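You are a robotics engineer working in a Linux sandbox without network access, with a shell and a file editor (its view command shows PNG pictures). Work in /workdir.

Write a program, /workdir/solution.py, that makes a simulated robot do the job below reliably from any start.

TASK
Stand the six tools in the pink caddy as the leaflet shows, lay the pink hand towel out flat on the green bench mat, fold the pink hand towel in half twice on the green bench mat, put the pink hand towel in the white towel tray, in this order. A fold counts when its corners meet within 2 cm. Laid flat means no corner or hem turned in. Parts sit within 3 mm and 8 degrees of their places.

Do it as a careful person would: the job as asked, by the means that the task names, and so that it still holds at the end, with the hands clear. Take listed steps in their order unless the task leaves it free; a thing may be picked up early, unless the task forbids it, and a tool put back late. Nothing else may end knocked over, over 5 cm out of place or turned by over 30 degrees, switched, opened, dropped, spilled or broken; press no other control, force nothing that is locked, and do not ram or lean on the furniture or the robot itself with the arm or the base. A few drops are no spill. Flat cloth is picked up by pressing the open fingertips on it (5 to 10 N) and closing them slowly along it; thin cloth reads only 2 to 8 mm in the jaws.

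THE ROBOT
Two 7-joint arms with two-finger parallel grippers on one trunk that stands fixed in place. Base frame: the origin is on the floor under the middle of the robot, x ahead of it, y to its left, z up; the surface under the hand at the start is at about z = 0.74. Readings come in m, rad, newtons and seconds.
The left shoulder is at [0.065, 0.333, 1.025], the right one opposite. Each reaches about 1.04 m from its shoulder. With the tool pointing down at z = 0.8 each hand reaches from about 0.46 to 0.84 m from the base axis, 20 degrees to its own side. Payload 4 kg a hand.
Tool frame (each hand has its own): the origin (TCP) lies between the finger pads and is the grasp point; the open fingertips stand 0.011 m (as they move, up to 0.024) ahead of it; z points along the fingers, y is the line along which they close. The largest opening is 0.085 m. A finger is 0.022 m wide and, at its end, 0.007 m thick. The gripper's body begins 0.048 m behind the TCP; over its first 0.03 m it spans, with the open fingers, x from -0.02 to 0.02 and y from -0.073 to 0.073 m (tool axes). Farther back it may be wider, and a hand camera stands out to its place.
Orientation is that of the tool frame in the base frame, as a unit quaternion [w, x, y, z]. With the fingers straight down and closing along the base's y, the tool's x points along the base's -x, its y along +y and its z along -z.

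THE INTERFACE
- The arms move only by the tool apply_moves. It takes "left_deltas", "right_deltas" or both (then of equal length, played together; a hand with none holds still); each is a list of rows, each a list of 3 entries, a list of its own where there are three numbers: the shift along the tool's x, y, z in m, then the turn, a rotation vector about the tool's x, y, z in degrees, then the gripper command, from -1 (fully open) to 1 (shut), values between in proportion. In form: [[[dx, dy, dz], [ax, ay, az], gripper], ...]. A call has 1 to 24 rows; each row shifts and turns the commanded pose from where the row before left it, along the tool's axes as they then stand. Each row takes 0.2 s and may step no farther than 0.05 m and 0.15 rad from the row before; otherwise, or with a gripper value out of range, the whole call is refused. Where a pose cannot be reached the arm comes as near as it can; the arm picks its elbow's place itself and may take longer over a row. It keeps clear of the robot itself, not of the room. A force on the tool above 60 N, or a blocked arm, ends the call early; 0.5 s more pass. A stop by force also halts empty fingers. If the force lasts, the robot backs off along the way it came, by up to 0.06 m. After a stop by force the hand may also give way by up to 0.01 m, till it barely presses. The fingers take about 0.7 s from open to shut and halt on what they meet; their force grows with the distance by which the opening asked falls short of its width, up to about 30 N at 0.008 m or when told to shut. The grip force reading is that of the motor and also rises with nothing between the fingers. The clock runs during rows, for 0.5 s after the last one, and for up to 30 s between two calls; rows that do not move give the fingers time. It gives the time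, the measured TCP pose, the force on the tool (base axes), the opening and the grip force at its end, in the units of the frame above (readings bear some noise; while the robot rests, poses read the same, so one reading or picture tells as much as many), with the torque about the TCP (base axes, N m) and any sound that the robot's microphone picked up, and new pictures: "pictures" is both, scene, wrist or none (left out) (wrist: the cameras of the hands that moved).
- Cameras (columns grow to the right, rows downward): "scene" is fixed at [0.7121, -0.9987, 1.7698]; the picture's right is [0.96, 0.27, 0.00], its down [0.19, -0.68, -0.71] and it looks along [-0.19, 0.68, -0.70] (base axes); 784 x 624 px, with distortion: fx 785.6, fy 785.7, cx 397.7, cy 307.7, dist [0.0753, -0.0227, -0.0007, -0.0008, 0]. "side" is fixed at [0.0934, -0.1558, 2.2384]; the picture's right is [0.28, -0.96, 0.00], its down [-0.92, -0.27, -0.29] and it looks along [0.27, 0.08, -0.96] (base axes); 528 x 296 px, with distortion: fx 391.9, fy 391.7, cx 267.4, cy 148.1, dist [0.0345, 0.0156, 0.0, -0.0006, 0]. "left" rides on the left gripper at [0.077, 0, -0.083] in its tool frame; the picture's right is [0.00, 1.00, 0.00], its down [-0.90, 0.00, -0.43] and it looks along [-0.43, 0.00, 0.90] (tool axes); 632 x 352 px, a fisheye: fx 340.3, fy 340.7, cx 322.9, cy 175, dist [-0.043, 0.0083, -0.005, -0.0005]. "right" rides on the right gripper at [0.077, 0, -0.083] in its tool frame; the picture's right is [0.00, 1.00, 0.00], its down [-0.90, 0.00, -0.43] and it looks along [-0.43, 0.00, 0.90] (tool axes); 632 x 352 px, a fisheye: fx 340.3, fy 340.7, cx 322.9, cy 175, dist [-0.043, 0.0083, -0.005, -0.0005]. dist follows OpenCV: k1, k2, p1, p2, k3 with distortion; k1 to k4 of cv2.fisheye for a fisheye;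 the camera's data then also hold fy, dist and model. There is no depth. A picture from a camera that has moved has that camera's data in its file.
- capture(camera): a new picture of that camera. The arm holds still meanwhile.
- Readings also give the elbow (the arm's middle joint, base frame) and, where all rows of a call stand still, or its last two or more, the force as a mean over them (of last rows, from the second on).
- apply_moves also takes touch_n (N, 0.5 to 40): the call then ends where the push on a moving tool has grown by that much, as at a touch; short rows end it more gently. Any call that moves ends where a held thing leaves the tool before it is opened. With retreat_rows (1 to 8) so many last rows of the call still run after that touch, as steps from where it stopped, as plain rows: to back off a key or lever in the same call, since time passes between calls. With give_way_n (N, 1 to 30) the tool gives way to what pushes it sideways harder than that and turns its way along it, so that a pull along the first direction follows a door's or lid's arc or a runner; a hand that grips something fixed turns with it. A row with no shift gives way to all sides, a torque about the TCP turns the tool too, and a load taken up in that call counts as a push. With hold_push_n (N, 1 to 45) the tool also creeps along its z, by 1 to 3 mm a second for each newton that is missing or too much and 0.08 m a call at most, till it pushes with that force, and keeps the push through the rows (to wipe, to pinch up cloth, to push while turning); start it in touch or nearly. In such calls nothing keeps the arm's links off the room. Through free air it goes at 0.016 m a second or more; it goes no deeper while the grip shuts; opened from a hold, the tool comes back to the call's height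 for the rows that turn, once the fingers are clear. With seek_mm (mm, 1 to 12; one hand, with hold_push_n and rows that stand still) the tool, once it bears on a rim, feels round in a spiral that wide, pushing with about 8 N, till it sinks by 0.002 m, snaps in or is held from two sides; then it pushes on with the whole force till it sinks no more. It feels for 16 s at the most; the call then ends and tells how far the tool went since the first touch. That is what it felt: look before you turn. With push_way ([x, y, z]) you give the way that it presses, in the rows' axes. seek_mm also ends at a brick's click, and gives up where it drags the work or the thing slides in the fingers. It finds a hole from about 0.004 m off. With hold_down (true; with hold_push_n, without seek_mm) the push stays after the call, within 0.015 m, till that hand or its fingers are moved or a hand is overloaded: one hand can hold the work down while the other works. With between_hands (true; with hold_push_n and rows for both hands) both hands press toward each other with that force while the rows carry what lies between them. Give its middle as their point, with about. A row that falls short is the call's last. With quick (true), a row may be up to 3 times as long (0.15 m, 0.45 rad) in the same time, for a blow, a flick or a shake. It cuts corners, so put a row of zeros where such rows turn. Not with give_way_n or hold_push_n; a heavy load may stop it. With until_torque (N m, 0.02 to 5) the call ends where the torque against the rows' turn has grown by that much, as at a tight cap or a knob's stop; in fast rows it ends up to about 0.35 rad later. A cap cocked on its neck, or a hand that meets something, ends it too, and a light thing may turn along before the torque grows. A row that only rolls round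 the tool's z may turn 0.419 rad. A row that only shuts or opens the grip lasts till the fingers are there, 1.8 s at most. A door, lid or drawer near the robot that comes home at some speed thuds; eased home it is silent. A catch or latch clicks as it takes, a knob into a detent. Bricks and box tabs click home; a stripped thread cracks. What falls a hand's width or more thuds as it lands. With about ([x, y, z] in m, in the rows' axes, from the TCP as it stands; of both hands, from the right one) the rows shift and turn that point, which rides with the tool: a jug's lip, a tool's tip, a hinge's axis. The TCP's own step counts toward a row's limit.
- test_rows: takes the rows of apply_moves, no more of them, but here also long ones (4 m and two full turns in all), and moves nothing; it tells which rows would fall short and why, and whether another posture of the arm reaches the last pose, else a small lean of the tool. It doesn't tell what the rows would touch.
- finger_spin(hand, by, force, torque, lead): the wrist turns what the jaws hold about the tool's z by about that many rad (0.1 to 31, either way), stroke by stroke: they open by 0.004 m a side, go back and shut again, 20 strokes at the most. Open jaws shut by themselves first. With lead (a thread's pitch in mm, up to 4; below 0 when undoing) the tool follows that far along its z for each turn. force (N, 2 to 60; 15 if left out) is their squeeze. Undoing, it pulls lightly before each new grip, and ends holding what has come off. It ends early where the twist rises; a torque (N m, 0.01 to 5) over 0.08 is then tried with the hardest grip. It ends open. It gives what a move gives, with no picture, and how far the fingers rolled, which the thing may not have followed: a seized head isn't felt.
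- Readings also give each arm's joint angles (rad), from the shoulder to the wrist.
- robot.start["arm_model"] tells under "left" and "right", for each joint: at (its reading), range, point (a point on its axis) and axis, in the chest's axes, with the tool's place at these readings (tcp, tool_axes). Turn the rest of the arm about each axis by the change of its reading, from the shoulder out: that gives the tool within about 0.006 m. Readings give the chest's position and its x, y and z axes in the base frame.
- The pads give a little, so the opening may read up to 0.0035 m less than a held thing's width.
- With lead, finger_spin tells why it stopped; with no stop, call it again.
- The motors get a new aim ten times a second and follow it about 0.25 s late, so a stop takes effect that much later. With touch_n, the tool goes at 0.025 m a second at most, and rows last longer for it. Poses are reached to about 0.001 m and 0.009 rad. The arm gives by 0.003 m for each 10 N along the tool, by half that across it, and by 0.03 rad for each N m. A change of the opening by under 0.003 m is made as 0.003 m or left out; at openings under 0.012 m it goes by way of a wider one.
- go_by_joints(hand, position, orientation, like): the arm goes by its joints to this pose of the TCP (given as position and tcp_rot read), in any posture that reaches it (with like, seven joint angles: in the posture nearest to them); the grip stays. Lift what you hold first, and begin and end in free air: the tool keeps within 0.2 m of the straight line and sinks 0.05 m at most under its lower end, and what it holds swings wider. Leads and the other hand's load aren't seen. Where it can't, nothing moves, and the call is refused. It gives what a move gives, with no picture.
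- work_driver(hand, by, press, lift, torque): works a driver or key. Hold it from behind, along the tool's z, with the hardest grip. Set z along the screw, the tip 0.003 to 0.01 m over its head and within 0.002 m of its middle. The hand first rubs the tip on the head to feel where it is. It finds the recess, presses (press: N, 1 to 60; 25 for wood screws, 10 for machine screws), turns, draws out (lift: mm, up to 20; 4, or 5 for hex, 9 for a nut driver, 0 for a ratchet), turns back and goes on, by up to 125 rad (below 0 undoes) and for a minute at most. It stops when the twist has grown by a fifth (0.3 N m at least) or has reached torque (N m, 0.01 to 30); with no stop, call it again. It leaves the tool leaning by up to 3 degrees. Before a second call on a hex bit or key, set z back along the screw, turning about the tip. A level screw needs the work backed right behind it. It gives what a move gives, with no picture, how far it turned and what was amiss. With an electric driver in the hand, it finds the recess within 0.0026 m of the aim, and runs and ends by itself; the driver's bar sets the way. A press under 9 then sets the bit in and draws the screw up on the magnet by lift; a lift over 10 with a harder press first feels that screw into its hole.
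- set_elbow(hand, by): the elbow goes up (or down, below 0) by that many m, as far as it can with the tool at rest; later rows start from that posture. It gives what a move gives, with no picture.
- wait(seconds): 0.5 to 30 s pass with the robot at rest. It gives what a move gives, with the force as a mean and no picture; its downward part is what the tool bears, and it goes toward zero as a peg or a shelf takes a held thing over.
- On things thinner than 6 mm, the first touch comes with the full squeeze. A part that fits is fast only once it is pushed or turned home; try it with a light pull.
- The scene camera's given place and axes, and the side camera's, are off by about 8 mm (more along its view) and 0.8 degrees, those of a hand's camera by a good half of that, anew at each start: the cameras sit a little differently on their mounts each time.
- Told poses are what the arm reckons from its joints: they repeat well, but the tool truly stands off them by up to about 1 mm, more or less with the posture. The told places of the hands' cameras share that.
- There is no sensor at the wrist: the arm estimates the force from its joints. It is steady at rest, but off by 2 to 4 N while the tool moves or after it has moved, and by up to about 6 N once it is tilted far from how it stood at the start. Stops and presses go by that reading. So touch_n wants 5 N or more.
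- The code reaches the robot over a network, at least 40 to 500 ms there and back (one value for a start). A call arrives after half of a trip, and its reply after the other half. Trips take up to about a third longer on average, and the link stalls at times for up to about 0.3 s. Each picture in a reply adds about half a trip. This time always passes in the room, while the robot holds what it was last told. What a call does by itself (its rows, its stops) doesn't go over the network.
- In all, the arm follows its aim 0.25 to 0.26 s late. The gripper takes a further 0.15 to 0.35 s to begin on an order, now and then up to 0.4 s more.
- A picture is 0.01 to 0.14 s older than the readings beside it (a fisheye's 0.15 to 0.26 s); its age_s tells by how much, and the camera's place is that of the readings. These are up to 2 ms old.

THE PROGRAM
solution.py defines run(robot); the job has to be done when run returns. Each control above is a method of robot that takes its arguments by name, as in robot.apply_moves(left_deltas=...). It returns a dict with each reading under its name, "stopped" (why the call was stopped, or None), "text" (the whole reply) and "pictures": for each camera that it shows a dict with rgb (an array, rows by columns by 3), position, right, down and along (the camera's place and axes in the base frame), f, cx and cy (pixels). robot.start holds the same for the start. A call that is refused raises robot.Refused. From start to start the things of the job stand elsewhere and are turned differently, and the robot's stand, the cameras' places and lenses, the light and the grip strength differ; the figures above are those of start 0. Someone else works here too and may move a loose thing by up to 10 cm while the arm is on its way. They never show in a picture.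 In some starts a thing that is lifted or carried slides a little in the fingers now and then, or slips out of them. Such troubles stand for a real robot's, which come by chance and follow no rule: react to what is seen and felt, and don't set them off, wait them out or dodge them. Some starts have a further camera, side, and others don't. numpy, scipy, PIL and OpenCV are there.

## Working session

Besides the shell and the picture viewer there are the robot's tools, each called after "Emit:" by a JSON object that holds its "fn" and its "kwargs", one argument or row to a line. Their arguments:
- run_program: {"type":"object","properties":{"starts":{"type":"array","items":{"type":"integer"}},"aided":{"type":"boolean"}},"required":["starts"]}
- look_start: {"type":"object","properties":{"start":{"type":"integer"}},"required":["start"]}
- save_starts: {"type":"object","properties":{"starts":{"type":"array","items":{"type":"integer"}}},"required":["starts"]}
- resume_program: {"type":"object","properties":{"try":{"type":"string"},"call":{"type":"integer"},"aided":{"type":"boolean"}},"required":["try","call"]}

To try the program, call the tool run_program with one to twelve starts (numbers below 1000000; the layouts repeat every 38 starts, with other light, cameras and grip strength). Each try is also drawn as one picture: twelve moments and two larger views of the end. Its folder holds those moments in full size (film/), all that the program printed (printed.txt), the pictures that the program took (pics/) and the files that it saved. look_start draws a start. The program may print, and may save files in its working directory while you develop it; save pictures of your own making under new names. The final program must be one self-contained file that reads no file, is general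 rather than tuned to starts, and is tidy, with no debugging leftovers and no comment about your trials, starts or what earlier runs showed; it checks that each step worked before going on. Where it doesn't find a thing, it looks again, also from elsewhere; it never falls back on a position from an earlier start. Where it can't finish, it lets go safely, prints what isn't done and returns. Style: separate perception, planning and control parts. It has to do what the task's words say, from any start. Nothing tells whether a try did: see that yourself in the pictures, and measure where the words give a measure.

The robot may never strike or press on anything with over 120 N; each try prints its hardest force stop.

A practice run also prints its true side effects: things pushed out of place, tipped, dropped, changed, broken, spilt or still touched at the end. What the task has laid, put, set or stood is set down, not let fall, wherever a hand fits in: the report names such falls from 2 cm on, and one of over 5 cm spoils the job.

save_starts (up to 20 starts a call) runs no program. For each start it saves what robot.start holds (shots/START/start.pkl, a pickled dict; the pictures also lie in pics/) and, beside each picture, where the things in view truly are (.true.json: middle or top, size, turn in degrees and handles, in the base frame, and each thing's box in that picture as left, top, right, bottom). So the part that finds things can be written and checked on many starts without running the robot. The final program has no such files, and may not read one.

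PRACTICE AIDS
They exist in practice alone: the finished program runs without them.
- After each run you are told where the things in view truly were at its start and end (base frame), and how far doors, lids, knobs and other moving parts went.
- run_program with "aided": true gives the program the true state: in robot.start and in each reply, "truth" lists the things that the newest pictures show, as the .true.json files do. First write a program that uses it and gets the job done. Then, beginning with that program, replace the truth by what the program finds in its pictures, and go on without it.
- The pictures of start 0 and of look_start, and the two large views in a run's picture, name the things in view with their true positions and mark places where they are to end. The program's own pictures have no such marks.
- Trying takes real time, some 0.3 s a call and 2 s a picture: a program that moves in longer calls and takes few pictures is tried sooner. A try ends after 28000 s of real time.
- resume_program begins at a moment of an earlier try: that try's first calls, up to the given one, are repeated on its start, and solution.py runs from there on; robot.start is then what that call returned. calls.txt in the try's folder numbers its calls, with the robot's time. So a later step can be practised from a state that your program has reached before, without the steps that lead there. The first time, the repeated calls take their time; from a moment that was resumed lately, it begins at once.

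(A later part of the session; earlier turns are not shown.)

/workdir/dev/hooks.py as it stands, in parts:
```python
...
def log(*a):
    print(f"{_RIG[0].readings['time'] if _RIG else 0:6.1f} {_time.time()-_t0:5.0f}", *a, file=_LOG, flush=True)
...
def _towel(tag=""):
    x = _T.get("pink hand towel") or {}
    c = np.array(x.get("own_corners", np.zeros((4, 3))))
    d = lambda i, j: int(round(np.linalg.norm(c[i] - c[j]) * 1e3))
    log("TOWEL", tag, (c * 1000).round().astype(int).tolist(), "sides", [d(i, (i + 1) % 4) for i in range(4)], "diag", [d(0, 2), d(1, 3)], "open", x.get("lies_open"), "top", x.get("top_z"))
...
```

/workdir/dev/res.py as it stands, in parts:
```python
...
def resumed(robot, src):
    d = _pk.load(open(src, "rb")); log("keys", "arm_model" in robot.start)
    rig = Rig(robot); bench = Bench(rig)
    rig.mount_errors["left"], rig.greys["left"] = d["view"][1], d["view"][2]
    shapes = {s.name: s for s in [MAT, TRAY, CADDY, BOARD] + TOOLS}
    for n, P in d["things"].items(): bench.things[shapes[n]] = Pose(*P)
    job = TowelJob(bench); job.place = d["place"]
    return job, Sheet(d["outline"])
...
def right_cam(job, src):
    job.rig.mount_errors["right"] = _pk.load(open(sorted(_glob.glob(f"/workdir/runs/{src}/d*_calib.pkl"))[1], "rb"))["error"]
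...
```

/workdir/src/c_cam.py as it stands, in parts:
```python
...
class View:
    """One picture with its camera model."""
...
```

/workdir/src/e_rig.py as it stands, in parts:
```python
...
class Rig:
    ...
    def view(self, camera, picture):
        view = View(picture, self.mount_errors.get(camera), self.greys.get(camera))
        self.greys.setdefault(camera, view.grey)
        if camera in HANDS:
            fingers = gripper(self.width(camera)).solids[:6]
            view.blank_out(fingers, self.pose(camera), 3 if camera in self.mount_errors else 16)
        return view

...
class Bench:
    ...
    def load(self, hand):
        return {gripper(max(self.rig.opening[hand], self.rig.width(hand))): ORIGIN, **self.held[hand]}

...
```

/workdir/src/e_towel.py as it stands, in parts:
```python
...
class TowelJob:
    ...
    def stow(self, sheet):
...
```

```bash
cd /workdir; cat src/e_rig.py; cat dev/hooks.py dev/res.py dev/skip.py dev/film.py; cat dev/build.sh; ls dev
```

```text
# ======================================================================================
# Control
# ======================================================================================


class Rig:
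    """The robot's readings, moves and cameras."""

    def __init__(self, robot):
        self.robot, self.readings = robot, robot.start
        self.arms = {hand: ArmModel(robot.start, hand) for hand in HANDS}
        self.opening = {hand: self.width(hand) if self.width(hand) > 0.03 else 0.0 for hand in HANDS}
        self.aims = {hand: self.pose(hand) for hand in HANDS}
        self.mount_errors, self.greys = {}, {}

    def pose(self, hand):
        w, x, y, z = self.readings[f"{hand}_tcp_rot"]
        return Pose(self.readings[f"{hand}_position"], Rotation.from_quat([x, y, z, w]).as_matrix())

    def joints(self, hand):
        return np.array(self.readings[f"{hand}_joint angles"])

    def width(self, hand):
        return self.readings[f"{hand}_gripper_width"]

    def force(self, hand):
        return np.array(self.readings[f"{hand}_contact_force"])

    def view(self, camera, picture):
        view = View(picture, self.mount_errors.get(camera), self.greys.get(camera))
        self.greys.setdefault(camera, view.grey)
        if camera in HANDS:
            fingers = gripper(self.width(camera)).solids[:6]
            view.blank_out(fingers, self.pose(camera), 3 if camera in self.mount_errors else 16)
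        return view

    def look(self, camera):
        return self.view(camera, self.robot.capture(camera=camera)["pictures"][camera])

    def call(self, control, **arguments):
        """Runs one of the robot's controls. True if it ran to its end."""
        try:
            self.readings = getattr(self.robot, control)(**arguments)
        except self.robot.Refused as refusal:
            raise Setback(f"a move was refused: {refusal}")
        for hand, aim in self.aims.items():
            now = self.pose(hand)
            if self.readings["stopped"] or np.linalg.norm(aim.p - now.p) + 0.1 * np.linalg.norm(aim.turn_to(now)) > 0.004:
                self.aims[hand] = now
        return not self.readings["stopped"]

    def glide(self, paths, opening=None, step=0.035, rows=1, rest=0, **guards):
        """Moves the hands straight from pose to pose, the fingers going evenly to the opening.

        Each stretch takes at least so many rows; rest rows follow. True if nothing stopped it.
        """
        trail = {hand: [self.aims[hand]] for hand in paths}
        for goals in zip(*paths.values()):
            starts = [trail[hand][-1] for hand in paths]
            count = max([rows] + [steps_between(a, b, step, 0.14) for a, b in zip(starts, goals)])
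            for hand, a, b in zip(paths, starts, goals):
                trail[hand] += [a.toward(b, (k + 1) / count) for k in range(count)]
        widths = {}
        for hand, poses in trail.items():
            last = self.opening[hand] if opening is None else opening
            widths[hand] = np.r_[np.linspace(self.opening[hand], last, len(poses)), [last] * rest]
            poses += poses[-1:] * rest
        return all(self.play({hand: (trail[hand][k:k + 25], widths[hand][k + 1:k + 25]) for hand in paths}, **guards)
                   for k in range(0, len(poses) - 1, 24))

    def play(self, moves, **guards):
        """One call of apply_moves: for each hand its poses, and the openings from the second pose on."""
        rows = {}
        for hand, (poses, widths) in moves.items():
            grips = np.clip(1 - 2 * widths / FULL_OPENING, -1, 1).tolist()
            rows[f"{hand}_deltas"] = [[a.to_local(b.p).tolist(), np.degrees(a.turn_to(b)).tolist(), grip]
                                      for a, b, grip in zip(poses, poses[1:], grips)]
            self.aims[hand], self.opening[hand] = poses[-1], widths[-1]
        return self.call("apply_moves", **rows, **guards)

    def set_fingers(self, hands, opening, rows=1, rest=1, **guards):
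        return self.glide({hand: [self.aims[hand]] for hand in hands}, opening, rows=rows, rest=rest, **guards)

    def swing(self, hand, pose, posture):
        x, y, z, w = Rotation.from_matrix(pose.R).as_quat().tolist()
        self.aims[hand] = pose
        return self.call("go_by_joints", hand=hand, position=pose.p.tolist(), orientation=[w, x, y, z],
                         like=posture.tolist())


def other(hand):
    return HANDS[1 - HANDS.index(hand)]


class Bench:
    """What is known of the things on the bench, and moves that keep clear of them."""

    def __init__(self, rig):
        self.rig, self.things, self.held = rig, {}, {hand: {} for hand in HANDS}

    def around(self, hand, *ignored):
        things = {shape: pose for shape, pose in self.things.items() if shape not in ignored}
        return Surroundings(self.rig.arms[hand], things, self.rig.arms[other(hand)], self.rig.joints(other(hand)))

    def load(self, hand):
        return {gripper(max(self.rig.opening[hand], self.rig.width(hand))): ORIGIN, **self.held[hand]}

    def travel(self, hand, goal):
        """Takes the hand to a pose by way of the free air above the things."""
        rig = self.rig
        routes = plan_journey(self.around(hand), rig.pose(hand), rig.joints(hand), goal, self.load(hand))
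        if routes is None:
            raise NoWay(f"the {hand} hand has no clear way")
        for route in routes:
            if route.straight:
                arrived = rig.glide({hand: route.up + [route.over] + route.down})
            else:
                arrived = ((not route.up or rig.glide({hand: route.up})) and rig.swing(hand, route.over, route.posture)
                           and (not route.down or rig.glide({hand: route.down})))
            if not arrived:
                break
        if np.linalg.norm(rig.pose(hand).p - goal.p) > 0.01:
            raise Setback(f"the {hand} hand was stopped on its way")

    def rise(self, hand):
        way = self.around(hand).ascent(self.rig.pose(hand), self.load(hand))
        if way:
            self.rig.glide({hand: way})

    def look_at(self, hand, target, yaw, height, pitch=0.0):
        """A view of the target, or None where the hand cannot get to such a place."""
        pose = plan_look(self.around(hand), target, yaw, height, pitch)
        if pose is None:
            return None
        if not self.held[hand] and self.rig.opening[hand] < FULL_OPENING:
            self.rise(hand)
            self.rig.set_fingers([hand], FULL_OPENING, rest=0)
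        try:
            self.travel(hand, pose)
        except NoWay:
            return None
        return self.rig.look(hand)

    def look_round(self, hand, target, yaws, height):
        views = [self.look_at(hand, target, yaw, height) for yaw in yaws]
        return [view for view in views if view is not None]

    def park(self, hand):
        """Takes the hand up and to its own side."""
        side = 1 if hand == "left" else -1
        for x, y in itertools.product((-0.08, 0.0, 0.08), (0.33, 0.25)):
            pose = Pose(self.things[MAT].p + [x, side * y, 0.3], hand_axes(180, 10))
            pose = self.rig.arms[hand].within_reach(pose)
            if self.rig.arms[hand].posture(pose) is not None:
                return self.travel(hand, pose)

    def search(self, hand, finder, targets, what):
        """Looks from one place after another till the finder finds its thing in the view."""
        for target, yaw in targets:
            view = self.look_at(hand, target, yaw, 0.42, 12)
            found = None if view is None else finder(view)
            if found is not None:
                return found
        raise Setback(f"the {what} was not found")

    def find_mat(self):
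        """Finds the mat, which also places the furniture, and the towel that lies on it."""
        rig = self.rig
        views = [rig.view(camera, picture) for camera, picture in rig.robot.start["pictures"].items()]
        mat = find_mat(views)
        for hand in HANDS if mat is None else ():
            rig.glide({hand: [rig.pose(hand).raised(0.06) @ Pose(np.zeros(3), rot("y", 15))]})
            views += [rig.look(hand), rig.look("scene")]
            mat = find_mat(views)
        if mat is None:
            raise Setback("the mat was not found")
        self.things[MAT] = mat
        outline = towel_outline(views, mat, BENCH_Z + 0.015)
        if outline is not None:
            self.things.update([heap_of(outline)])


# ---- development logging
import time as _time
_LOG = open("log.txt", "a"); _T = {}; _t0 = _time.time(); _RIG = []
np.set_printoptions(precision=4, suppress=True, linewidth=200)
def log(*a):
    print(f"{_RIG[0].readings['time'] if _RIG else 0:6.1f} {_time.time()-_t0:5.0f}", *a, file=_LOG, flush=True)
def _note(r):
    for x in r.get("truth") or []: _T[x["name"]] = x
_NAMES = {"caddy": "manicure caddy", "parts board": "left manicure caddy parts board"}
def _tr(shape):
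    x = _T.get(_NAMES.get(shape.name, shape.name))
    return "" if not x or "centre" not in x else f"TRUE {x['centre']} yaw {x.get('yaw')} tilt {x.get('tilt')} z {x.get('foot_top_z')}"
def _ps(P): return "None" if P is None else f"{P.p} yaw {P.yaw:.1f} z {P.R[:,2].round(3)}"
def _wrap(owner, name, after=None, before=None):
    f = owner[name] if isinstance(owner, dict) else getattr(owner, name)
    def g(*a, **k):
        if before: before(*a, **k)
        r = f(*a, **k)
        if after: after(r, *a, **k)
        return r
    if isinstance(owner, dict): owner[name] = g
    else: setattr(owner, name, g)
_N = [0]
def _called(r, rig, control, **k):
    L = rig.readings; _note(L); _N[0] += 1
    hands = [h for h in HANDS if h + "_deltas" in k or k.get("hand") == h]
    n = max([len(v) for kk, v in k.items() if kk.endswith("_deltas")] or [0])
    g = {kk: v for kk, v in k.items() if kk in ("touch_n", "hold_push_n", "seek_mm", "quick")}
    extra = [l[:200] for l in L["text"].split("\n") if l and not l.startswith(("left_", "right_", "time", "chest", "left joints", "right joints", "stops so", "hardest"))]
    log(f"  #{_N[0]} {control[:5]} {n or ''} {g or ''}", *[f"| {h[0]} {L[h+'_position']} e={((rig.pose(h).p-rig.aims[h].p)*1e3).round(1)} {np.degrees(rig.aims[h].turn_to(rig.pose(h))).round(1)} F={L[h+'_contact_force']} w={L[h+'_gripper_width']} gf={L[h+'_finger_force']}" for h in hands], (L["stopped"] or "")[:60], [x for x in extra if not x.startswith("stopped in row")] or "")
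_wrap(Rig, "call", _called)
def _init(r, rig, robot):
    _RIG[:] = [rig]; _note(robot.start); cap = robot.capture
    def capture(**k):
        x = cap(**k); _note(x); _N[0] += 1; log(f"  #{_N[0]} capture", k["camera"]); return x
    try: robot.capture = capture
    except Exception as e: log("no capture hook", e)
_wrap(Rig, "__init__", _init)
G = globals()
_QUIET = [0]
def _loud(name, after):
    def before(*a, **k): _QUIET[0] += 1
    def aft(r, *a, **k): _QUIET[0] -= 1; after(r, *a, **k)
    _wrap(G, name, aft, before)
_loud("find_holder", lambda r, sh, *a: log("find", sh.name, _ps(r), _tr(sh)))
_loud("find_tool", lambda r, sh, *a: log("find", sh.name, _ps(r), _tr(sh)))
_wrap(G, "find_mat", lambda r, *a: log("mat", _ps(r)))
_wrap(G, "find_tray", lambda r, *a: log("tray", _ps(r), _T.get("towel tray")))
_wrap(G, "track", lambda r, sh, *a, **k: _QUIET[0] or log("track", sh.name, r[1].met, "/", r[1].expected, (r[1].values * 1000).round(1), _ps(r[0]), _tr(sh)))
_wrap(G, "calibrate", lambda r, *a, **k: log("calibrate", (r[2].values * 1000).round(1), r[2].met, "/", r[2].expected))
def _held(r, tool, held, hand, view, tipped):
    x = _T.get(tool.name) or {}
    def e(P): return None if P is None or not x else ((np.array(x["centre"]) - (hand @ P).to_world(UP * tool.height / 2)) * 1e3).round(1)
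    log("INHAND", tool.name, "true-nominal", e(held), "true-fit", e(r), "fit tip", r and np.degrees(held.turn_to(r)).round(0), "tilt", x.get("tilt"), "yaw", x and round(wrap(x["yaw"] - (hand @ held).yaw, tool.symmetry), 1))
    _dump("held", tool=tool.name, held=(held.p, held.R), hand=(hand.p, hand.R), view=view.src)
_wrap(G, "find_held", _held)
_wrap(G, "plan_seating", lambda r, a, tool, *_: log("plan", tool.name, r))
_wrap(G, "plan_relay", lambda r, a, tool, pose: log("relay", tool.name, r and (r[0], _ps(r[1]))))
_wrap(G, "plan_route", lambda r, *a: (r is None or r.gap < 0.012) and log("route gap", r and r.gap))
def _sb(self, *a): Exception.__init__(self, *a); log("SETBACK", *a)
Setback.__init__ = _sb

import pickle as _pk
def _viewed(r, rig, camera, picture): r.src = (dict(picture), rig.mount_errors.get(camera), rig.greys.get(camera), rig.width(camera) if camera in HANDS else None, (rig.pose(camera).p, rig.pose(camera).R) if camera in HANDS else None)
_wrap(Rig, "view", _viewed)
def _dump(kind, **k):
    with open(f"d{_N[0]:03d}_{kind}.pkl", "wb") as f: _pk.dump(dict(k, truth=dict(_T)), f)

def _towel(tag=""):
    x = _T.get("pink hand towel") or {}
    c = np.array(x.get("own_corners", np.zeros((4, 3))))
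    d = lambda i, j: int(round(np.linalg.norm(c[i] - c[j]) * 1e3))
    log("TOWEL", tag, (c * 1000).round().astype(int).tolist(), "sides", [d(i, (i + 1) % 4) for i in range(4)], "diag", [d(0, 2), d(1, 3)], "open", x.get("lies_open"), "top", x.get("top_z"))
def _looked(r, job, *a, **k):
    s = r; r = s.outline; _towel("look")
    log("SHEET", (s.corners * 1000).round().astype(int).tolist(), "sides", (s.sides * 1000).round(), "dent %.1f" % (s.dent * 1e3), "blunt", (s.bluntness * 1000).round(), "area %.3f" % (area_of(r) / TOWEL_LENGTH / TOWEL_WIDTH))
    _dump("towel", view=job.view.src, outline=r, things={sh.name: (P.p, P.R) for sh, P in job.things.items()}, place=job.place)
_wrap(TowelJob, "look", _looked)
def _carry(job, holds, lay, *a, **k):
    fold = isinstance(lay, Turnover)
    log("CARRY", *[f"{h} {H.pose.p} yaw {wrap(H.pose.yaw+180):.0f} cost {H.cost:.1f}" for h, H in holds.items()], "way", lay.way, "kind", ("F" if fold else "L") + str(next(iter(holds.values())).pinch.layers))
    _dump("carry", holds={h: (H.pose.p, H.pose.R) for h, H in holds.items()})
_wrap(TowelJob, "carry", None, _carry); _wrap(TowelJob, "turn_over", None, _carry)
def _co(r, view, corner, endward, sideward, inset, z):
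    x = _T.get("pink hand towel") or {}; c = np.array(x.get("own_corners", np.zeros((4, 3))))[:, :2]
    near = c[np.linalg.norm(c - corner, axis=1) < 0.045]; M = np.array([endward, sideward])
    log("CORNER", None if r is None else (M @ r * 1e3).round(1), "true", ((near - corner) @ M.T * 1e3).round(1).tolist())
    _dump("corner", view=view.src, args=(corner, endward, sideward, inset, z))
_wrap(G, "corner_offset", _co)
_wrap(G, "calibrate", lambda r, views, things, *a, **k: _dump("calib", views=[v.src for v in views], things={sh.name: (P.p, P.R) for sh, P in things.items()}, error=r[0]))
_wrap(G, "corner_spread", lambda r, *a: log("VERDICT est%.0f" % (r * 1e3)))
_wrap(G, "has_flap", lambda r, *a: r and log("VERDICT flap"))
_wrap(Sheet, "is_folded", lambda r, s, n: r or log("VERDICT notfolded", n))

import os as _os, json as _json, glob as _glob
_RUN = int(_os.path.basename(_os.getcwd())[:3])
def resumed(robot, src):
    d = _pk.load(open(src, "rb")); log("keys", "arm_model" in robot.start)
    rig = Rig(robot); bench = Bench(rig)
    rig.mount_errors["left"], rig.greys["left"] = d["view"][1], d["view"][2]
    shapes = {s.name: s for s in [MAT, TRAY, CADDY, BOARD] + TOOLS}
    for n, P in d["things"].items(): bench.things[shapes[n]] = Pose(*P)
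    job = TowelJob(bench); job.place = d["place"]
    return job, Sheet(d["outline"])
def side_look(job, point, way):
    """camera looks at the point from the bearing 'way'"""
    for pitch, out in ((-25, 0.0),):
        R = hand_axes(way + 180, pitch); look = R @ np.array([-0.43, 0, 0.9])
        pose = Pose(at_height(point, BENCH_Z) - look * 0.19 - R @ CAMERA_ON_HAND, R)
        job.rig.set_fingers(["left"], FULL_OPENING, rest=0)
        try: job.bench.travel("left", pose); job.rig.look("left")
        except Setback: pass
def right_cam(job, src):
    job.rig.mount_errors["right"] = _pk.load(open(sorted(_glob.glob(f"/workdir/runs/{src}/d*_calib.pkl"))[1], "rb"))["error"]
def setf(fold, **k):
    log("VERDICT", " ".join(str(v).replace(" ", "") for v in k.values()))
    for a, b in k.items(): setattr(fold, a, b)
def offs(tag, way):
    c = np.array(_T["pink hand towel"]["own_corners"]); o = _ORDER[0] if _ORDER else _ORDER.append(np.argsort(c[:, 2])) or _ORDER[0]
    M = rot("z", way).T; d = (c[o[1:]] - c[o[0]]) @ M.T * 1e3
    log("OFFS", tag, "A", (c[o[0]] * 1e3).round().astype(int).tolist(), *["%+d,%+d,%+d" % tuple(v.round()) for v in d], "=%.0f" % max(np.linalg.norm(a[:2] - b[:2]) * 1e3 for a in c for b in c), "^%.0f" % (_T["pink hand towel"]["top_z"] * 1e3 - 740))
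_ORDER = []
def side_cam(job, point, way, dist=0.27, pitch=-35):
    R = hand_axes(way + 180, pitch); look = R @ np.array([-0.43, 0, 0.9])
    pose = Pose(at_height(point, BENCH_Z) - look * dist - R @ CAMERA_ON_HAND, R)
    job.rig.set_fingers(["left"], FULL_OPENING, rest=0); job.bench.travel("left", pose); job.eye = "right"

def _skip(self):
    self.bench.park(other(self.hand)); self.find_holders(); self.calibrate()
    for tool in TOOLS:
        x = _T.get(tool.name)
        if x and not x["tilt"]: self.things[tool] = upright(x["centre"], x["foot_top_z"][0], x["yaw"])
CaddyJob.run = _skip

_glide = Rig.glide; _FILM = [False]
def _g(rig, paths, *a, **k):
    n = len(next(iter(paths.values())))
    if n in (5, 9) and _FILM[0]: _towel("hang")
    r = _glide(rig, paths, *a, **k)
    if n in (4, 9) and _FILM[0]:
        if _FILM[0] > 1: rig.robot.capture(camera="scene")
        _towel("laid")
    return r
Rig.glide = _g
_PICS = 1
def _cf(job, holds, lay, *a): _FILM[0] = (not lay.wipes) * _PICS
def _cf0(r, job, holds, lay, *a): _FILM[0] = 0
_wrap(TowelJob, "carry", _cf0, _cf); _wrap(TowelJob, "turn_over", _cf0, _cf)
#!/bin/bash
# build.sh [extra dev files...]
cd /workdir; for f in $(cat dev/parts.txt); do cat src/$f.py; done > solution.py
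for f in "$@"; do cat dev/$f.py >> solution.py; done
python3 -m py_compile solution.py && wc -l solution.py
L.py
all.sh
build.sh
cal005.pkl
cheat.py
col.py
crop.py
ed.py
f1.py
fc.py
film.py
fitcad.py
hooks.py
hp.py
lg.sh
lib.py
mont.py
nofit.py
ovl.py
parts.txt
prof.py
res.py
sc.py
sh3.sh
show.py
skip.py
st.py
t1.py
t10.py
t11.py
t12.py
t13.py
t14.py
t15.py
t16.py
t17.py
t2.py
t20.py
t21.py
t22.py
t3.py
t4.py
t5.py
t6.py
t7.py
t8.py
t9.py
t_kin.py
tab.py
tf.py
tl.sh
tw.py
var.py
x1.py
x10.py
x2.py
x3.py
x4.py
x5.py
x6.py
x7.py
x8.py
x9.py
x_base.py
x_cam.py
x_ctl.py
x_kin.py
```

```bash
cd /workdir; cat src/e_tools.py; cat dev/st.py dev/f1.py
```

```text
# ---------------------------------------------------------------- filling the caddy


class CaddyJob:
    """Stands the tools in the caddy, with the left hand."""

    hand = "left"

    def __init__(self, bench):
        self.bench, self.rig, self.things = bench, bench.rig, bench.things
        self.seated, self.grip_width, self.opening, self.picked_at, self.gripped = [], 0.0, 0.0, None, None

    # Finding the things

    def places_to_look(self):
        mat = self.things[MAT].p
        return [(mat + [x, y, 0], yaw) for x, y, yaw in
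                [(0, 0.33, 180), (-0.1, 0.33, 90), (0.1, 0.33, 150), (-0.1, 0.1, 180), (0, 0.48, 90), (0.05, -0.1, 180)]]

    def find_holders(self):
        def both(view):
            found = {shape: find_holder(shape, [view], without(self.things, *TOOLS) | {MAT: self.things[MAT]})
                     for shape in missing}
            self.things.update({shape: pose for shape, pose in found.items() if pose is not None})
            missing[:] = [shape for shape, pose in found.items() if pose is None]
            return None if missing else True

        missing = [CADDY, BOARD]
        self.bench.search(self.hand, both, self.places_to_look(), "caddy or the board")
        self.things.update({tool: socket(tool, CADDY, self.things[CADDY]) for tool in self.seated})

    def calibrate(self):
        """Finds how the hand's camera sits, from views of the caddy from three sides."""
        for height in (0.25, 0.29):
            views = self.bench.look_round(self.hand, self.things[CADDY].p, (180, 100, 20), height)
            error, poses, fit = calibrate(views, self.things, [CADDY, MAT])
            if len(views) > 1 and fit.share > 0.5:
                self.rig.mount_errors[self.hand] = error
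                self.things.update(poses)
                return
            self.find_holders()
        raise Setback("the hand's camera could not be set against the caddy")

    def find_tools(self):
        """Finds the board and all tools that are not yet in the caddy."""
        missing = [tool for tool in TOOLS if tool not in self.seated]
        for tool in missing:
            self.things.pop(tool, None)
        middles = [self.things[BOARD].p, self.things[CADDY].p] + [place for place, _ in self.places_to_look()[:4]]
        for k, middle in enumerate(middles):
            views = self.bench.look_round(self.hand, middle, (20, 100, 180)[::1 if k % 2 == 0 else -1], 0.33)
            if k == 0:
                board = find_holder(BOARD, views, self.things)
                self.things[BOARD] = self.things[BOARD] if board is None else board
            for tool in list(missing):
                pose = find_tool(tool, views, self.things)
                if pose is not None:
                    self.things[tool] = pose
                    missing.remove(tool)
            if not missing:
                return
        raise Setback(f"the {missing[0].name} was not found")

    def still_there(self, shape, view, exact=True):
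        """Checks in the view that a thing has not been moved, and refines its place where the view allows."""
        hand = self.rig.pose(self.hand)
        things = self.things | {tool: hand @ held for tool, held in self.bench.held[self.hand].items()}
        pose, fit = track(shape, self.things[shape], [view], things, leeway=(0.002, 0.002, 0.02))
        if fit.expected < 30:
            return True
        if exact and fit.share > 0.4:
            self.things[shape] = pose
        if shape in TOOLS and likeness(shape, self.things[shape].p[None], pose.R[:, 2], [view])[0] > 0.4:
            return True
        return fit.share > (0.25 if exact else 0.08)

    # Handling one tool

    def pick(self, tool, grip):
        bench, rig, hand = self.bench, self.rig, self.hand
        goal, width, self.opening = grip.on(tool, self.things[tool]), grip.width(tool), grip.opening(tool)
        view = bench.look_at(hand, self.things[tool].to_world(UP * tool.height / 2), wrap(goal.yaw + 180), 0.27)
        loose = [BOARD] + [shape for shape in TOOLS if shape not in self.seated]
        if view is not None and not all(self.still_there(shape, view, shape is tool) for shape in loose):
            raise Setback("something has been moved")
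        goal = grip.on(tool, self.things[tool])
        top = self.things[tool].to_world(tool.wireframe)[:, 2].max()
        above = top + 0.012 - lowest({gripper(self.opening): ORIGIN}, goal)
        rig.set_fingers([hand], self.opening, rest=0)
        bench.travel(hand, rig.arms[hand].within_reach(goal.raised(above)))
        if not self.still_there(tool, rig.look(hand)):
            raise Setback(f"the {tool.name} has been moved")
        goal = grip.on(tool, self.things[tool])
        rig.glide({hand: [rig.arms[hand].within_reach(goal.raised(above)), goal]}, step=0.005, touch_n=9)
        if rig.pose(hand).p[2] - goal.p[2] > 0.003:
            raise Setback(f"the fingers met something above the {tool.name}")
        rig.set_fingers([hand], max(0.0, width - 0.01), rows=5, rest=2)
        if not width - tool.squash < rig.width(hand) < width + 0.0015 or rig.width(hand) < 0.0005:
            rig.set_fingers([hand], self.opening)
            bench.rise(hand)
            raise Setback(f"the {tool.name} is not rightly between the pads")
        self.picked_at = pose = self.things.pop(tool)
        bench.held[hand][tool] = Pose(rig.pose(hand).p, goal.R).inverse() @ pose.shifted(
            goal.R[:, 1] * (goal.R[:, 1] @ (rig.pose(hand).p - goal.p)))
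        self.grip_width, self.gripped = rig.width(hand), bench.held[hand][tool]
        rig.glide({hand: [rig.pose(hand).raised(0.03)]}, step=0.012)

    def look_at_load(self, tool, tipped):
        """Checks that the tool is still in the hand, and finds how it sits there. Gives the view."""
        if self.rig.width(self.hand) < self.grip_width - 0.002:
            raise Setback(f"the {tool.name} has slipped out")
        view = self.rig.look(self.hand)
        self.bench.held[self.hand][tool] = find_held(tool, self.gripped, self.rig.pose(self.hand), view, tipped) or self.gripped
        return view

    def release(self, tool):
        bench, rig, hand = self.bench, self.rig, self.hand
        self.things[tool] = rig.pose(hand) @ bench.held[hand].pop(tool)
        rig.set_fingers([hand], self.opening, rows=3)
        bench.rise(hand)

    def foot_height(self, tool):
        """How high the held tool's foot is above the floor of the sockets."""
        return (self.rig.pose(self.hand) @ self.bench.held[self.hand][tool]).p[2] - BENCH_Z - CADDY_FLOOR

    def feel_in(self, tool, hand_pose, turn):
        """Lowers the tool into its socket, feeling round where it meets the rim. True once it is down."""
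        rig, hand = self.rig, self.hand
        rig.glide({hand: [hand_pose(turn, SOCKET_DEPTH + 0.005), hand_pose(turn, -0.002)]}, step=0.004, touch_n=8)
        for twist in (12, -12, 24, -24) if tool.creased else ():
            if self.foot_height(tool) > SOCKET_DEPTH - 0.005:
                rig.glide({hand: [rig.pose(hand).raised(0.005), hand_pose(turn + twist, SOCKET_DEPTH + 0.004)]})
                rig.glide({hand: [hand_pose(turn + twist, -0.002)]}, step=0.004, touch_n=8)
        if self.foot_height(tool) > SOCKET_DEPTH - 0.005:
            if tool.creased:
                rig.glide({hand: [rig.pose(hand).raised(0.005), hand_pose(turn, SOCKET_DEPTH + 0.002)]})
            rig.set_fingers([hand], None, rows=4, rest=0, hold_push_n=10, seek_mm=4,
                            push_way=(rig.pose(hand).R.T @ -UP).tolist())
        if 0.003 < self.foot_height(tool) < SOCKET_DEPTH - 0.003:
            rig.glide({hand: [rig.pose(hand).raised(-self.foot_height(tool) - 0.002)]}, step=0.004, touch_n=12)
        return self.foot_height(tool) < 0.012

    def seat(self, tool, turn):
        """Stands the held tool in its socket."""
        bench, rig, hand = self.bench, self.rig, self.hand

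        def hand_pose(turn, height):
            return seat_in_caddy(tool, self.things[CADDY], turn).raised(height) @ bench.held[hand][tool].inverse()

        for attempt in range(3):
            bench.travel(hand, bench.around(hand).ascent(hand_pose(turn, SOCKET_DEPTH), bench.load(hand))[-1])
            if not self.still_there(CADDY, self.look_at_load(tool, attempt > 0)):
                self.find_holders()
                continue
            bench.travel(hand, hand_pose(turn, SOCKET_DEPTH + 0.012))
            if self.still_there(CADDY, self.look_at_load(tool, attempt > 0)):
                if self.feel_in(tool, hand_pose, turn):
                    return self.release(tool)
                rig.glide({hand: [rig.pose(hand).raised(SOCKET_DEPTH + 0.012 - self.foot_height(tool))]}, step=0.01)
        raise Setback(f"the {tool.name} does not go into its socket")

    def set_down(self, tool, rest):
        """Sets the held tool down on the bench."""
        bench, rig, hand = self.bench, self.rig, self.hand
        goal = rest @ bench.held[hand][tool].inverse()
        bench.travel(hand, goal.raised(0.035))
        rig.glide({hand: [goal.raised(-0.003)]}, step=0.003, touch_n=6)
        self.release(tool)

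    def is_seated(self, tool):
        return np.linalg.norm(self.things[tool].p - socket(tool, CADDY, self.things[CADDY]).p) < 0.004

    def confirm_seated(self, tool):
        """Looks whether the tool stands on the floor of its socket."""
        self.rig.set_fingers([self.hand], FULL_OPENING, rest=2)
        self.things[tool] = socket(tool, CADDY, self.things[CADDY])
        if not self.still_there(tool, self.rig.look(self.hand)) or not self.is_seated(tool):
            raise Setback(f"the {tool.name} does not stand in its socket")

    def move_on(self, tool, tried):
        """Takes the tool to its socket, or to a place from which it can go there."""
        around = self.bench.around(self.hand, tool)
        plan = plan_seating(around, tool, self.things[tool], tried) or plan_seating(around, tool, self.things[tool])
        if plan is None:
            relay = plan_relay(around, tool, self.things[tool])
            if relay is None:
                raise Setback(f"the {tool.name} cannot be gripped where it is")
            self.pick(tool, relay[0])
            self.set_down(tool, relay[1])
        else:
            tried.append(plan)
            self.pick(tool, plan[0])
            self.seat(tool, plan[1])
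            self.confirm_seated(tool)

    def stand(self, tool):
        tried, trouble = [], None
        for _ in range(7):
            try:
                if trouble:
                    self.start_afresh()
                    trouble = None
                if not self.is_seated(tool):
                    self.move_on(tool, tried)
                if self.is_seated(tool):
                    return self.seated.append(tool)
            except Setback as setback:
                trouble = setback
        raise trouble or Setback(f"the {tool.name} did not get to its socket")

    def put_back(self):
        """Sets what is still in the hand down where it came from."""
        held = self.bench.held[self.hand]
        if self.rig.width(self.hand) < self.grip_width - 0.002:
            held.clear()
        for tool in list(held):
            self.set_down(tool, self.picked_at)

    def start_afresh(self):
        self.put_back()
        self.bench.rise(self.hand)
        self.find_holders()
        self.find_tools()

    def run(self):
        self.bench.park(other(self.hand))
        self.find_holders()
        self.calibrate()
        self.find_tools()
        for tool in TOOLS:
            self.stand(tool)
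import sys,re,glob,ast,numpy as np
V='-v' in sys.argv
def fmt(v): return '%+d,%+d'%tuple(np.round(v))
for f in sorted(sum([glob.glob(f'/workdir/runs/{p}/log.txt') for p in sys.argv[1:]],[]),key=lambda f:int(f.split('start')[-1].split('/')[0].split('_')[0])):
    out=[]; kind=''; order=None; g=''; pend=False
    for l in open(f):
        if 'CARRY' in l:
            way=float(l.split(' way ')[1].split()[0]); kind=l.split()[-1]; out.append('|%s w%d'%(kind,round(way)))
            u=np.array([np.cos(np.radians(way)),np.sin(np.radians(way))]); M=np.array([u,[-u[1],u[0]]])
        m=re.findall(r' w=([0-9.]+)',l)
        if pend and m: out.append('g'+'/'.join('%.0f'%(float(x)*1e3) for x in m)); pend=False
        if 'hold_push' in l and m and float(m[0])<0.03: pend=True
        if 'left the' in l: out.append('SLIP')
        if 'tool passed' in l: out.append('FORCE')
        if 'SETBACK' in l: out.append('['+l.split('SETBACK')[1].strip()[:50]+']')
        if 'VERDICT' in l: out.append('<'+l.split('VERDICT')[1].strip()[:60]+'>')
        if 'TOWEL' in l:
            c=np.array(ast.literal_eval(re.search(r'\[\[.*?\]\]',l).group()),float); o=l.split(' open ')[1].split()[0]; tag=l.split('TOWEL')[1].split()[0]
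            if tag=='hang':
                if kind=='F1': rear=np.argsort(c[:,:2]@u)[:2]; rear=sorted(rear,key=lambda i:-c[i,:2]@M[1]); tops=rear
                if kind=='F2' : i=int(np.argmin([c[t,:2]@u for t in tops])); order=[3-tops[1-i],tops[1-i],tops[i],3-tops[i]]
            if tag!='look' and not V: continue
            if tag!='look': o=tag[:2]
            if kind=='F1' and tag!='hang': out.append(f"{o} L{fmt(M@(c[tops[0]]-c[3-tops[0]])[:2])} R{fmt(M@(c[tops[1]]-c[3-tops[1]])[:2])}")
            elif kind in('F2','L4') and order and not(kind=='F2' and tag=='hang'):
                h=max(np.linalg.norm(a[:2]-b[:2]) for a in c for b in c)
                out.append(f"{o} "+' '.join(fmt(M@(c[i]-c[order[0]])[:2]) for i in order[1:])+f" ={h:.0f} ^{float(l.split()[-1])*1000-740:.0f}")
            elif tag=='look': out.append(o)
    print(f.split('/')[-2][9:],' '.join(out).replace('|L1 ','|'))
import sys,re,glob,ast,numpy as np
for f in sorted(sum([glob.glob(f'/workdir/runs/{p}/log.txt') for p in sys.argv[1:]],[]),key=lambda f:int(f.split('start')[-1].split('/')[0])):
    L=open(f).read().split('\n'); idx=[i for i,l in enumerate(L) if 'CARRY' in l and l.endswith('F1')]
    for i0 in idx:
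        way=float(L[i0].split(' way ')[1].split()[0]); u=np.array([np.cos(np.radians(way)),np.sin(np.radians(way))]); v=np.array([-u[1],u[0]])
        T=lambda l:np.array(ast.literal_eval(re.search(r'\[\[.*?\]\]',l).group()),float)
        pre=[l for l in L[:i0] if "TOWEL look" in l]
        if not pre: continue
        c0=T(pre[-1]); tw={}; hands={}; last=None
        for l in L[i0+1:]:
            m=re.findall(r'\| [lr] (\[.*?\])',l)
            if len(m)==2: last=sorted([np.array(ast.literal_eval(x))*1e3 for x in m],key=lambda p:-p[:2]@v)
            if 'hold_push' in l and 'P' not in hands: hands['P']=last
            if 'TOWEL' in l:
                tag=l.split('TOWEL')[1].split()[0]; tw[tag]=T(l); hands[tag]=last
                if tag=='look': break
        if 'laid' not in tw: continue
        rear=sorted(np.argsort(c0[:,:2]@u)[:2],key=lambda i:-c0[i,:2]@v); out=[]
        for k,r in enumerate(rear):
            a=lambda c,i:c[i,:2]@u; P=hands['P'][k][:2]@u; F=3-r; E=hands['laid'][k][:2]@u
            out.append(f"len {a(c0,F)-a(c0,r):.0f} hem {P-a(c0,r):.0f} slide {a(c0,F)-a(tw['hang'],F):.0f}+{a(tw['hang'],F)-a(tw['laid'],F):.0f}+{a(tw['laid'],F)-a(tw['look'],F):.0f} Fz {tw['hang'][F,2]-740:.0f} E-F {E-a(tw['laid'],F):.0f} la {a(tw['laid'],r)-E:+.0f}^{tw['laid'][r,2]-740:.0f} tip-E {a(tw['look'],r)-E:.0f} over {a(tw['look'],r)-a(tw['look'],F):+.0f}^{tw['look'][r,2]-740:.0f}")
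        print(f.split('/')[-2][9:].ljust(2),' || '.join(out))
```

```bash
cd /workdir; cat >> dev/res.py <<'EOF'
import re as _re
_START = int(_os.path.basename(_os.getcwd()).split("start")[1].split("_")[0])
def resume_at(robot, run, call):
    """job and sheet at a look of an earlier try"""
    src = f"{run:03d}_start{_START}"; pk = f"/workdir/runs/{src}/d{call:03d}_towel.pkl"
    job, sheet = resumed(robot, pk); d = _pk.load(open(pk, "rb"))
    right_cam(job, src)
    pic, err, grey, width, pose = d["view"]; job.view = View(pic, err, grey); job.view.src = d["view"]
    ways = []
    for l in open(f"/workdir/runs/{src}/log.txt"):
        if f" #{call} " in l: break
        if "CARRY" in l:
            kind, way = l.split()[-1], float(l.split(" way ")[1].split()[0])
            ways = [way] if kind == "F1" else ways[:1] + [way] if kind == "F2" else [] if kind == "L1" else ways
    job.ways = ways; log("ways", ways)
    _T.update(d["truth"]); _towel("look")
    return job, sheet
EOF
cat > dev/x11.py <<'EOF'
def run(robot):
    r, call = {4: (53, 107), 44: (53, 109), 12: (53, 117), 54: (53, 107), 57: (53, 107), 61: (53, 109), 62: (53, 109), 64: (53, 107), 65: (53, 109), 7: (50, 118), 9: (50, 116), 11: (50, 114)}[_START]
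    job, sheet = resume_at(robot, r, call)
    job.stow(sheet)
EOF
dev/build.sh hooks film res x11; ls runs/053_start4 runs/053_start62; grep -n "CARRY\|TOWEL" runs/053_start4/log.txt | tail -8
```

```text
2608 solution.py
runs/053_start4:
calls.txt
d009_calib.pkl
d016_calib.pkl
d019_carry.pkl
d019_towel.pkl
d041_carry.pkl
d041_towel.pkl
d062_carry.pkl
d062_towel.pkl
d067_corner.pkl
d068_corner.pkl
d075_corner.pkl
d076_corner.pkl
d086_carry.pkl
d086_towel.pkl
d091_corner.pkl
d098_corner.pkl
d107_towel.pkl
film
film.png
log.txt
pics
printed.txt
solution.py

runs/053_start62:
calls.txt
d009_calib.pkl
d016_calib.pkl
d019_carry.pkl
d019_towel.pkl
d041_carry.pkl
d041_towel.pkl
d064_carry.pkl
d064_towel.pkl
d069_corner.pkl
d070_corner.pkl
d077_corner.pkl
d078_corner.pkl
d088_carry.pkl
d088_towel.pkl
d093_corner.pkl
d100_corner.pkl
d109_towel.pkl
film
film.png
log.txt
pics
printed.txt
solution.py
78: 202.7   474 CARRY left [0.3628 0.1863 0.7644] yaw 87 cost 0.0 right [ 0.3526 -0.0478  0.7644] yaw 87 cost 0.0 way -3.305809134326326 end 0 kind F1
92: 252.9   547 TOWEL hang [[364, 207, 754], [347, -64, 760], [689, -91, 743], [705, 187, 747]] sides [272, 343, 278, 342] diag [441, 437] open 0.99 top 0.76
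99: 261.6   580 TOWEL laid [[690, 176, 764], [666, -92, 772], [688, -90, 743], [703, 187, 747]] sides [269, 36, 277, 24] diag [267, 283] open 0.52 top 0.772
109: 284.7   614 TOWEL look [[709, 175, 752], [682, -99, 752], [688, -90, 743], [703, 187, 747]] sides [275, 14, 277, 14] diag [266, 287] open 0.53 top 0.757
111: 284.7   614 CARRY right [0.6163 0.1771 0.7659] yaw -0 cost 1.2 way -93.58787313999818 end 0 kind F2
123: 311.3   656 TOWEL hang [[710, 191, 763], [680, -81, 751], [686, -72, 743], [697, 204, 743]] sides [274, 13, 276, 27] diag [265, 286] open 0.49 top 0.779
128: 317.4   677 TOWEL laid [[681, -60, 797], [682, -79, 750], [687, -70, 743], [676, 7, 780]] sides [51, 12, 86, 69] diag [55, 91] open 0.26 top 0.807
137: 336.4   703 TOWEL look [[679, -82, 754], [682, -79, 747], [687, -70, 743], [678, -73, 760]] sides [8, 11, 19, 11] diag [18, 15] open 0.27 top 0.777
```

Emit:
{"fn": "resume_program", "kwargs": {
  "try": "053_start62",
  "call": 109,
  "aided": true
}}

```text
start 62: the program ran to its end; ended at 396 s after 20 calls; force stops 0; side effects: none; picture: runs/054_start62/film.png
truly, at the start (base frame, m): manicure caddy middle [0.573, 0.343, 0.76], turned 90.0 degrees; almond oil bottle middle [0.352, 0.248, 0.78], turned 87.0 degrees; shine block middle [0.413, 0.123, 0.789], turned -94.0 degrees; glass nail file middle [0.416, 0.163, 0.806], turned -94.0 degrees; dusting brush middle [0.466, 0.127, 0.789], turned -142.0 degrees; corrector pen middle [0.423, 0.245, 0.8], turned -94.0 degrees; balm stick middle [0.424, 0.285, 0.781], turned -94.0 degrees; pink hand towel middle [0.46, -0.14, 0.759], its own corners [[0.454, -0.104, 0.743], [0.386, -0.21, 0.743], [0.575, -0.218, 0.759], [0.589, -0.026, 0.744]], 40% lying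 open; green bench mat top [0.538, -0.12, 0.74], turned -90.0 degrees; towel tray top [0.507, -0.337, 0.744], turned -84.0 degrees; left manicure caddy parts board middle [0.42, 0.225, 0.752], turned -94.0 degrees; white towel tray middle [0.507, -0.337, 0.755], turned -84.0 degrees; manicure caddy leaflet middle [0.875, -0.037, 0.873], turned -74.0 degrees
truly, at the end (base frame, m): manicure caddy middle [0.573, 0.343, 0.76], turned 90.0 degrees; almond oil bottle middle [0.352, 0.248, 0.78], turned 87.0 degrees; shine block middle [0.413, 0.123, 0.789], turned -94.0 degrees; glass nail file middle [0.416, 0.163, 0.806], turned -94.0 degrees; dusting brush middle [0.466, 0.127, 0.789], turned -142.0 degrees; corrector pen middle [0.423, 0.245, 0.8], turned -94.0 degrees; balm stick middle [0.424, 0.285, 0.781], turned -94.0 degrees; pink hand towel middle [0.506, -0.333, 0.758], its own corners [[0.58, -0.405, 0.753], [0.583, -0.403, 0.747], [0.606, -0.37, 0.747], [0.579, -0.393, 0.763]], 28% lying open; green bench mat top [0.538, -0.12, 0.74], turned -90.0 degrees; towel tray top [0.507, -0.34, 0.744], turned -84.0 degrees; left manicure caddy parts board middle [0.42, 0.225, 0.752], turned -94.0 degrees; white towel tray middle [0.507, -0.34, 0.755], turned -84.0 degrees
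```

```bash
cd /workdir; cat runs/054_start62/log.txt | cut -c1-260; python3 dev/st.py '053_start62' -v
```

```text
   0.0   514 keys True
 348.1   514 ways [0.058869205294191936, -90.55086042251716]
 348.1   514 TOWEL look [[676, -196, 754], [688, -188, 746], [692, -177, 743], [675, -189, 760]] sides [16, 12, 27, 9] diag [27, 19] open 0.27 top 0.774
 348.1   516 tray [ 0.5095 -0.34    0.74  ] yaw -84.0 z [0. 0. 1.] {'name': 'towel tray', 'top': [0.507, -0.34, 0.744], 'size': [0.209, 0.259], 'yaw': -84.0}
 348.1   516 CARRY right [ 0.6051 -0.0655  0.764 ] yaw 180 cost 0.0 way 96.00000000008399 kind L4
 352.0   519   #1 apply 1  | r [0.455, -0.4499, 1.04] e=[0. 0. 0.] [0. 0. 0.] F=[0.3, 0.7, 0.0] w=0.0608 gf=0.1  
 356.7   522   #2 go_by   | l [0.455, 0.2104, 1.0402] e=[0.  0.4 0.2] [ 0.  -0.  -0.1] F=[0.9, -1.5, -1.8] w=0.0853 gf=0.0  
 360.4   525   #3 go_by   | r [0.6049, -0.0647, 0.9305] e=[-0.2  0.8 -0.5] [-0.   0.2  0. ] F=[1.5, -0.6, -1.2] w=0.0608 gf=0.0  
 362.3   527   #4 apply 5  | r [0.6048, -0.0654, 0.8236] e=[-0.3  0.1 -0.4] [-0.  -0.   0.1] F=[0.3, 0.5, -1.5] w=0.0608 gf=0.2  
 363.8   529   #5 apply 3  | r [0.6049, -0.0661, 0.7781] e=[-0.2 -0.6  0.1] [-0.   0.1  0.1] F=[1.5, -1.2, 0.4] w=0.0608 gf=0.0  
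 365.7   532   #6 apply 5 {'touch_n': 10} | r [0.6054, -0.0656, 0.7648] e=[ 0.3 -0.1  2.8] [-0.1  0.1  0.1] F=[-0.6, -1.5, 4.9] w=0.0612 gf=1.3  
 367.5   536   #7 apply 5 {'hold_push_n': 8} | r [0.6054, -0.0653, 0.7643] e=[0.3 0.2 2.3] [0.1 0.1 0. ] F=[-1.0, -1.1, 7.8] w=0.062 gf=2.2  
 371.9   551   #8 apply 5 {'hold_push_n': 8} | r [0.6074, -0.065, 0.7711] e=[0. 0. 0.] [0. 0. 0.] F=[0.3, -1.4, 10.3] w=0.0208 gf=20.1  
 373.7   560   #9 apply 5  | r [0.6059, -0.0651, 0.7741] e=[0. 0. 0.] [0. 0. 0.] F=[2.1, -0.2, 2.0] w=0.0196 gf=17.3  
 379.2   581   #10 apply 23  | r [0.5172, -0.4177, 0.927] e=[-0.5 -0.1 -2. ] [-0.3 -0.1  0. ] F=[0.4, 0.3, -1.8] w=0.0188 gf=16.0  
 382.4   595   #11 apply 11  | r [0.5054, -0.3031, 0.7898] e=[-0.1 -0.9 -2.2] [-0. -0.  0.] F=[0.7, -0.6, -1.4] w=0.0188 gf=15.9  
 384.2   604   #12 apply 4  | r [0.5051, -0.3026, 0.79] e=[-0.4 -0.4 -2. ] [0.1 0.  0. ] F=[1.1, -0.1, -1.8] w=0.0348 gf=0.1  
 385.5   610   #13 apply 2  | r [0.5033, -0.2876, 0.7939] e=[-0.7 -0.3 -2.1] [-0. -0.  0.] F=[0.9, -2.1, -2.4] w=0.0348 gf=0.2  
 387.0   615   #14 apply 3  | r [0.5026, -0.2755, 0.8143] e=[-0.1 -0.1 -1.7] [ 0.   0.  -0.1] F=[0.4, -1.6, -2.6] w=0.0348 gf=0.1  
 388.7   617   #15 apply 4  | r [0.5023, -0.2759, 0.8744] e=[-0.4 -0.5 -1.6] [0.1 0.  0. ] F=[1.4, -0.5, -3.2] w=0.0348 gf=0.1  
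 389.8   618   #16 apply 1  | l [0.4549, 0.2101, 1.04] e=[-0.1  0.1  0. ] [ 0.  -0.  -0.1] F=[-0.9, -0.9, -1.3] w=0.0853 gf=0.0  
 391.1   619   #17 apply 2  | r [0.5017, -0.2761, 0.9222] e=[-0.7 -0.2 -1.3] [-0.   0.1 -0. ] F=[1.5, -1.6, -2.3] w=0.0348 gf=0.2  
 392.8   621   #18 apply 1  | r [0.502, -0.276, 0.922] e=[-0.4 -0.1 -1.5] [-0.   0.1 -0. ] F=[1.5, -1.7, -2.2] w=0.0853 gf=0.0  
 395.3   623   #19 go_by   | r [0.5241, -0.3403, 1.1474] e=[ 0.1 -0.3  0.3] [ 0.  -0.2 -0.2] F=[0.1, -0.7, -3.7] w=0.0853 gf=0.0  
 395.3   625   #20 capture right
 395.3   625 TOWEL look [[580, -405, 753], [583, -403, 747], [606, -370, 747], [579, -393, 763]] sides [7, 40, 39, 16] diag [44, 19] open 0.28 top 0.781
 395.3   625 SHEET [[415, -270], [411, -405], [612, -407], [589, -253]] sides [135. 201. 156. 174.] dent 23.0 blunt [ 4.  4. 28.  4.] area 0.265
 395.3   625 VERDICT notfolded 2
62 0.4 |w0 g6/6 0.99 |w180 g4/5 1.0 |F1 w0 g4/3 la L-15,-11 R-30,-3 0.53 L+8,-13 R-6,-11 |F2 w-91 g8 la +11,-4 +1,-15 -77,-31 =92 ^66 0.27 +11,-4 +19,-16 +12,-17 =25 ^34 <est16>
```

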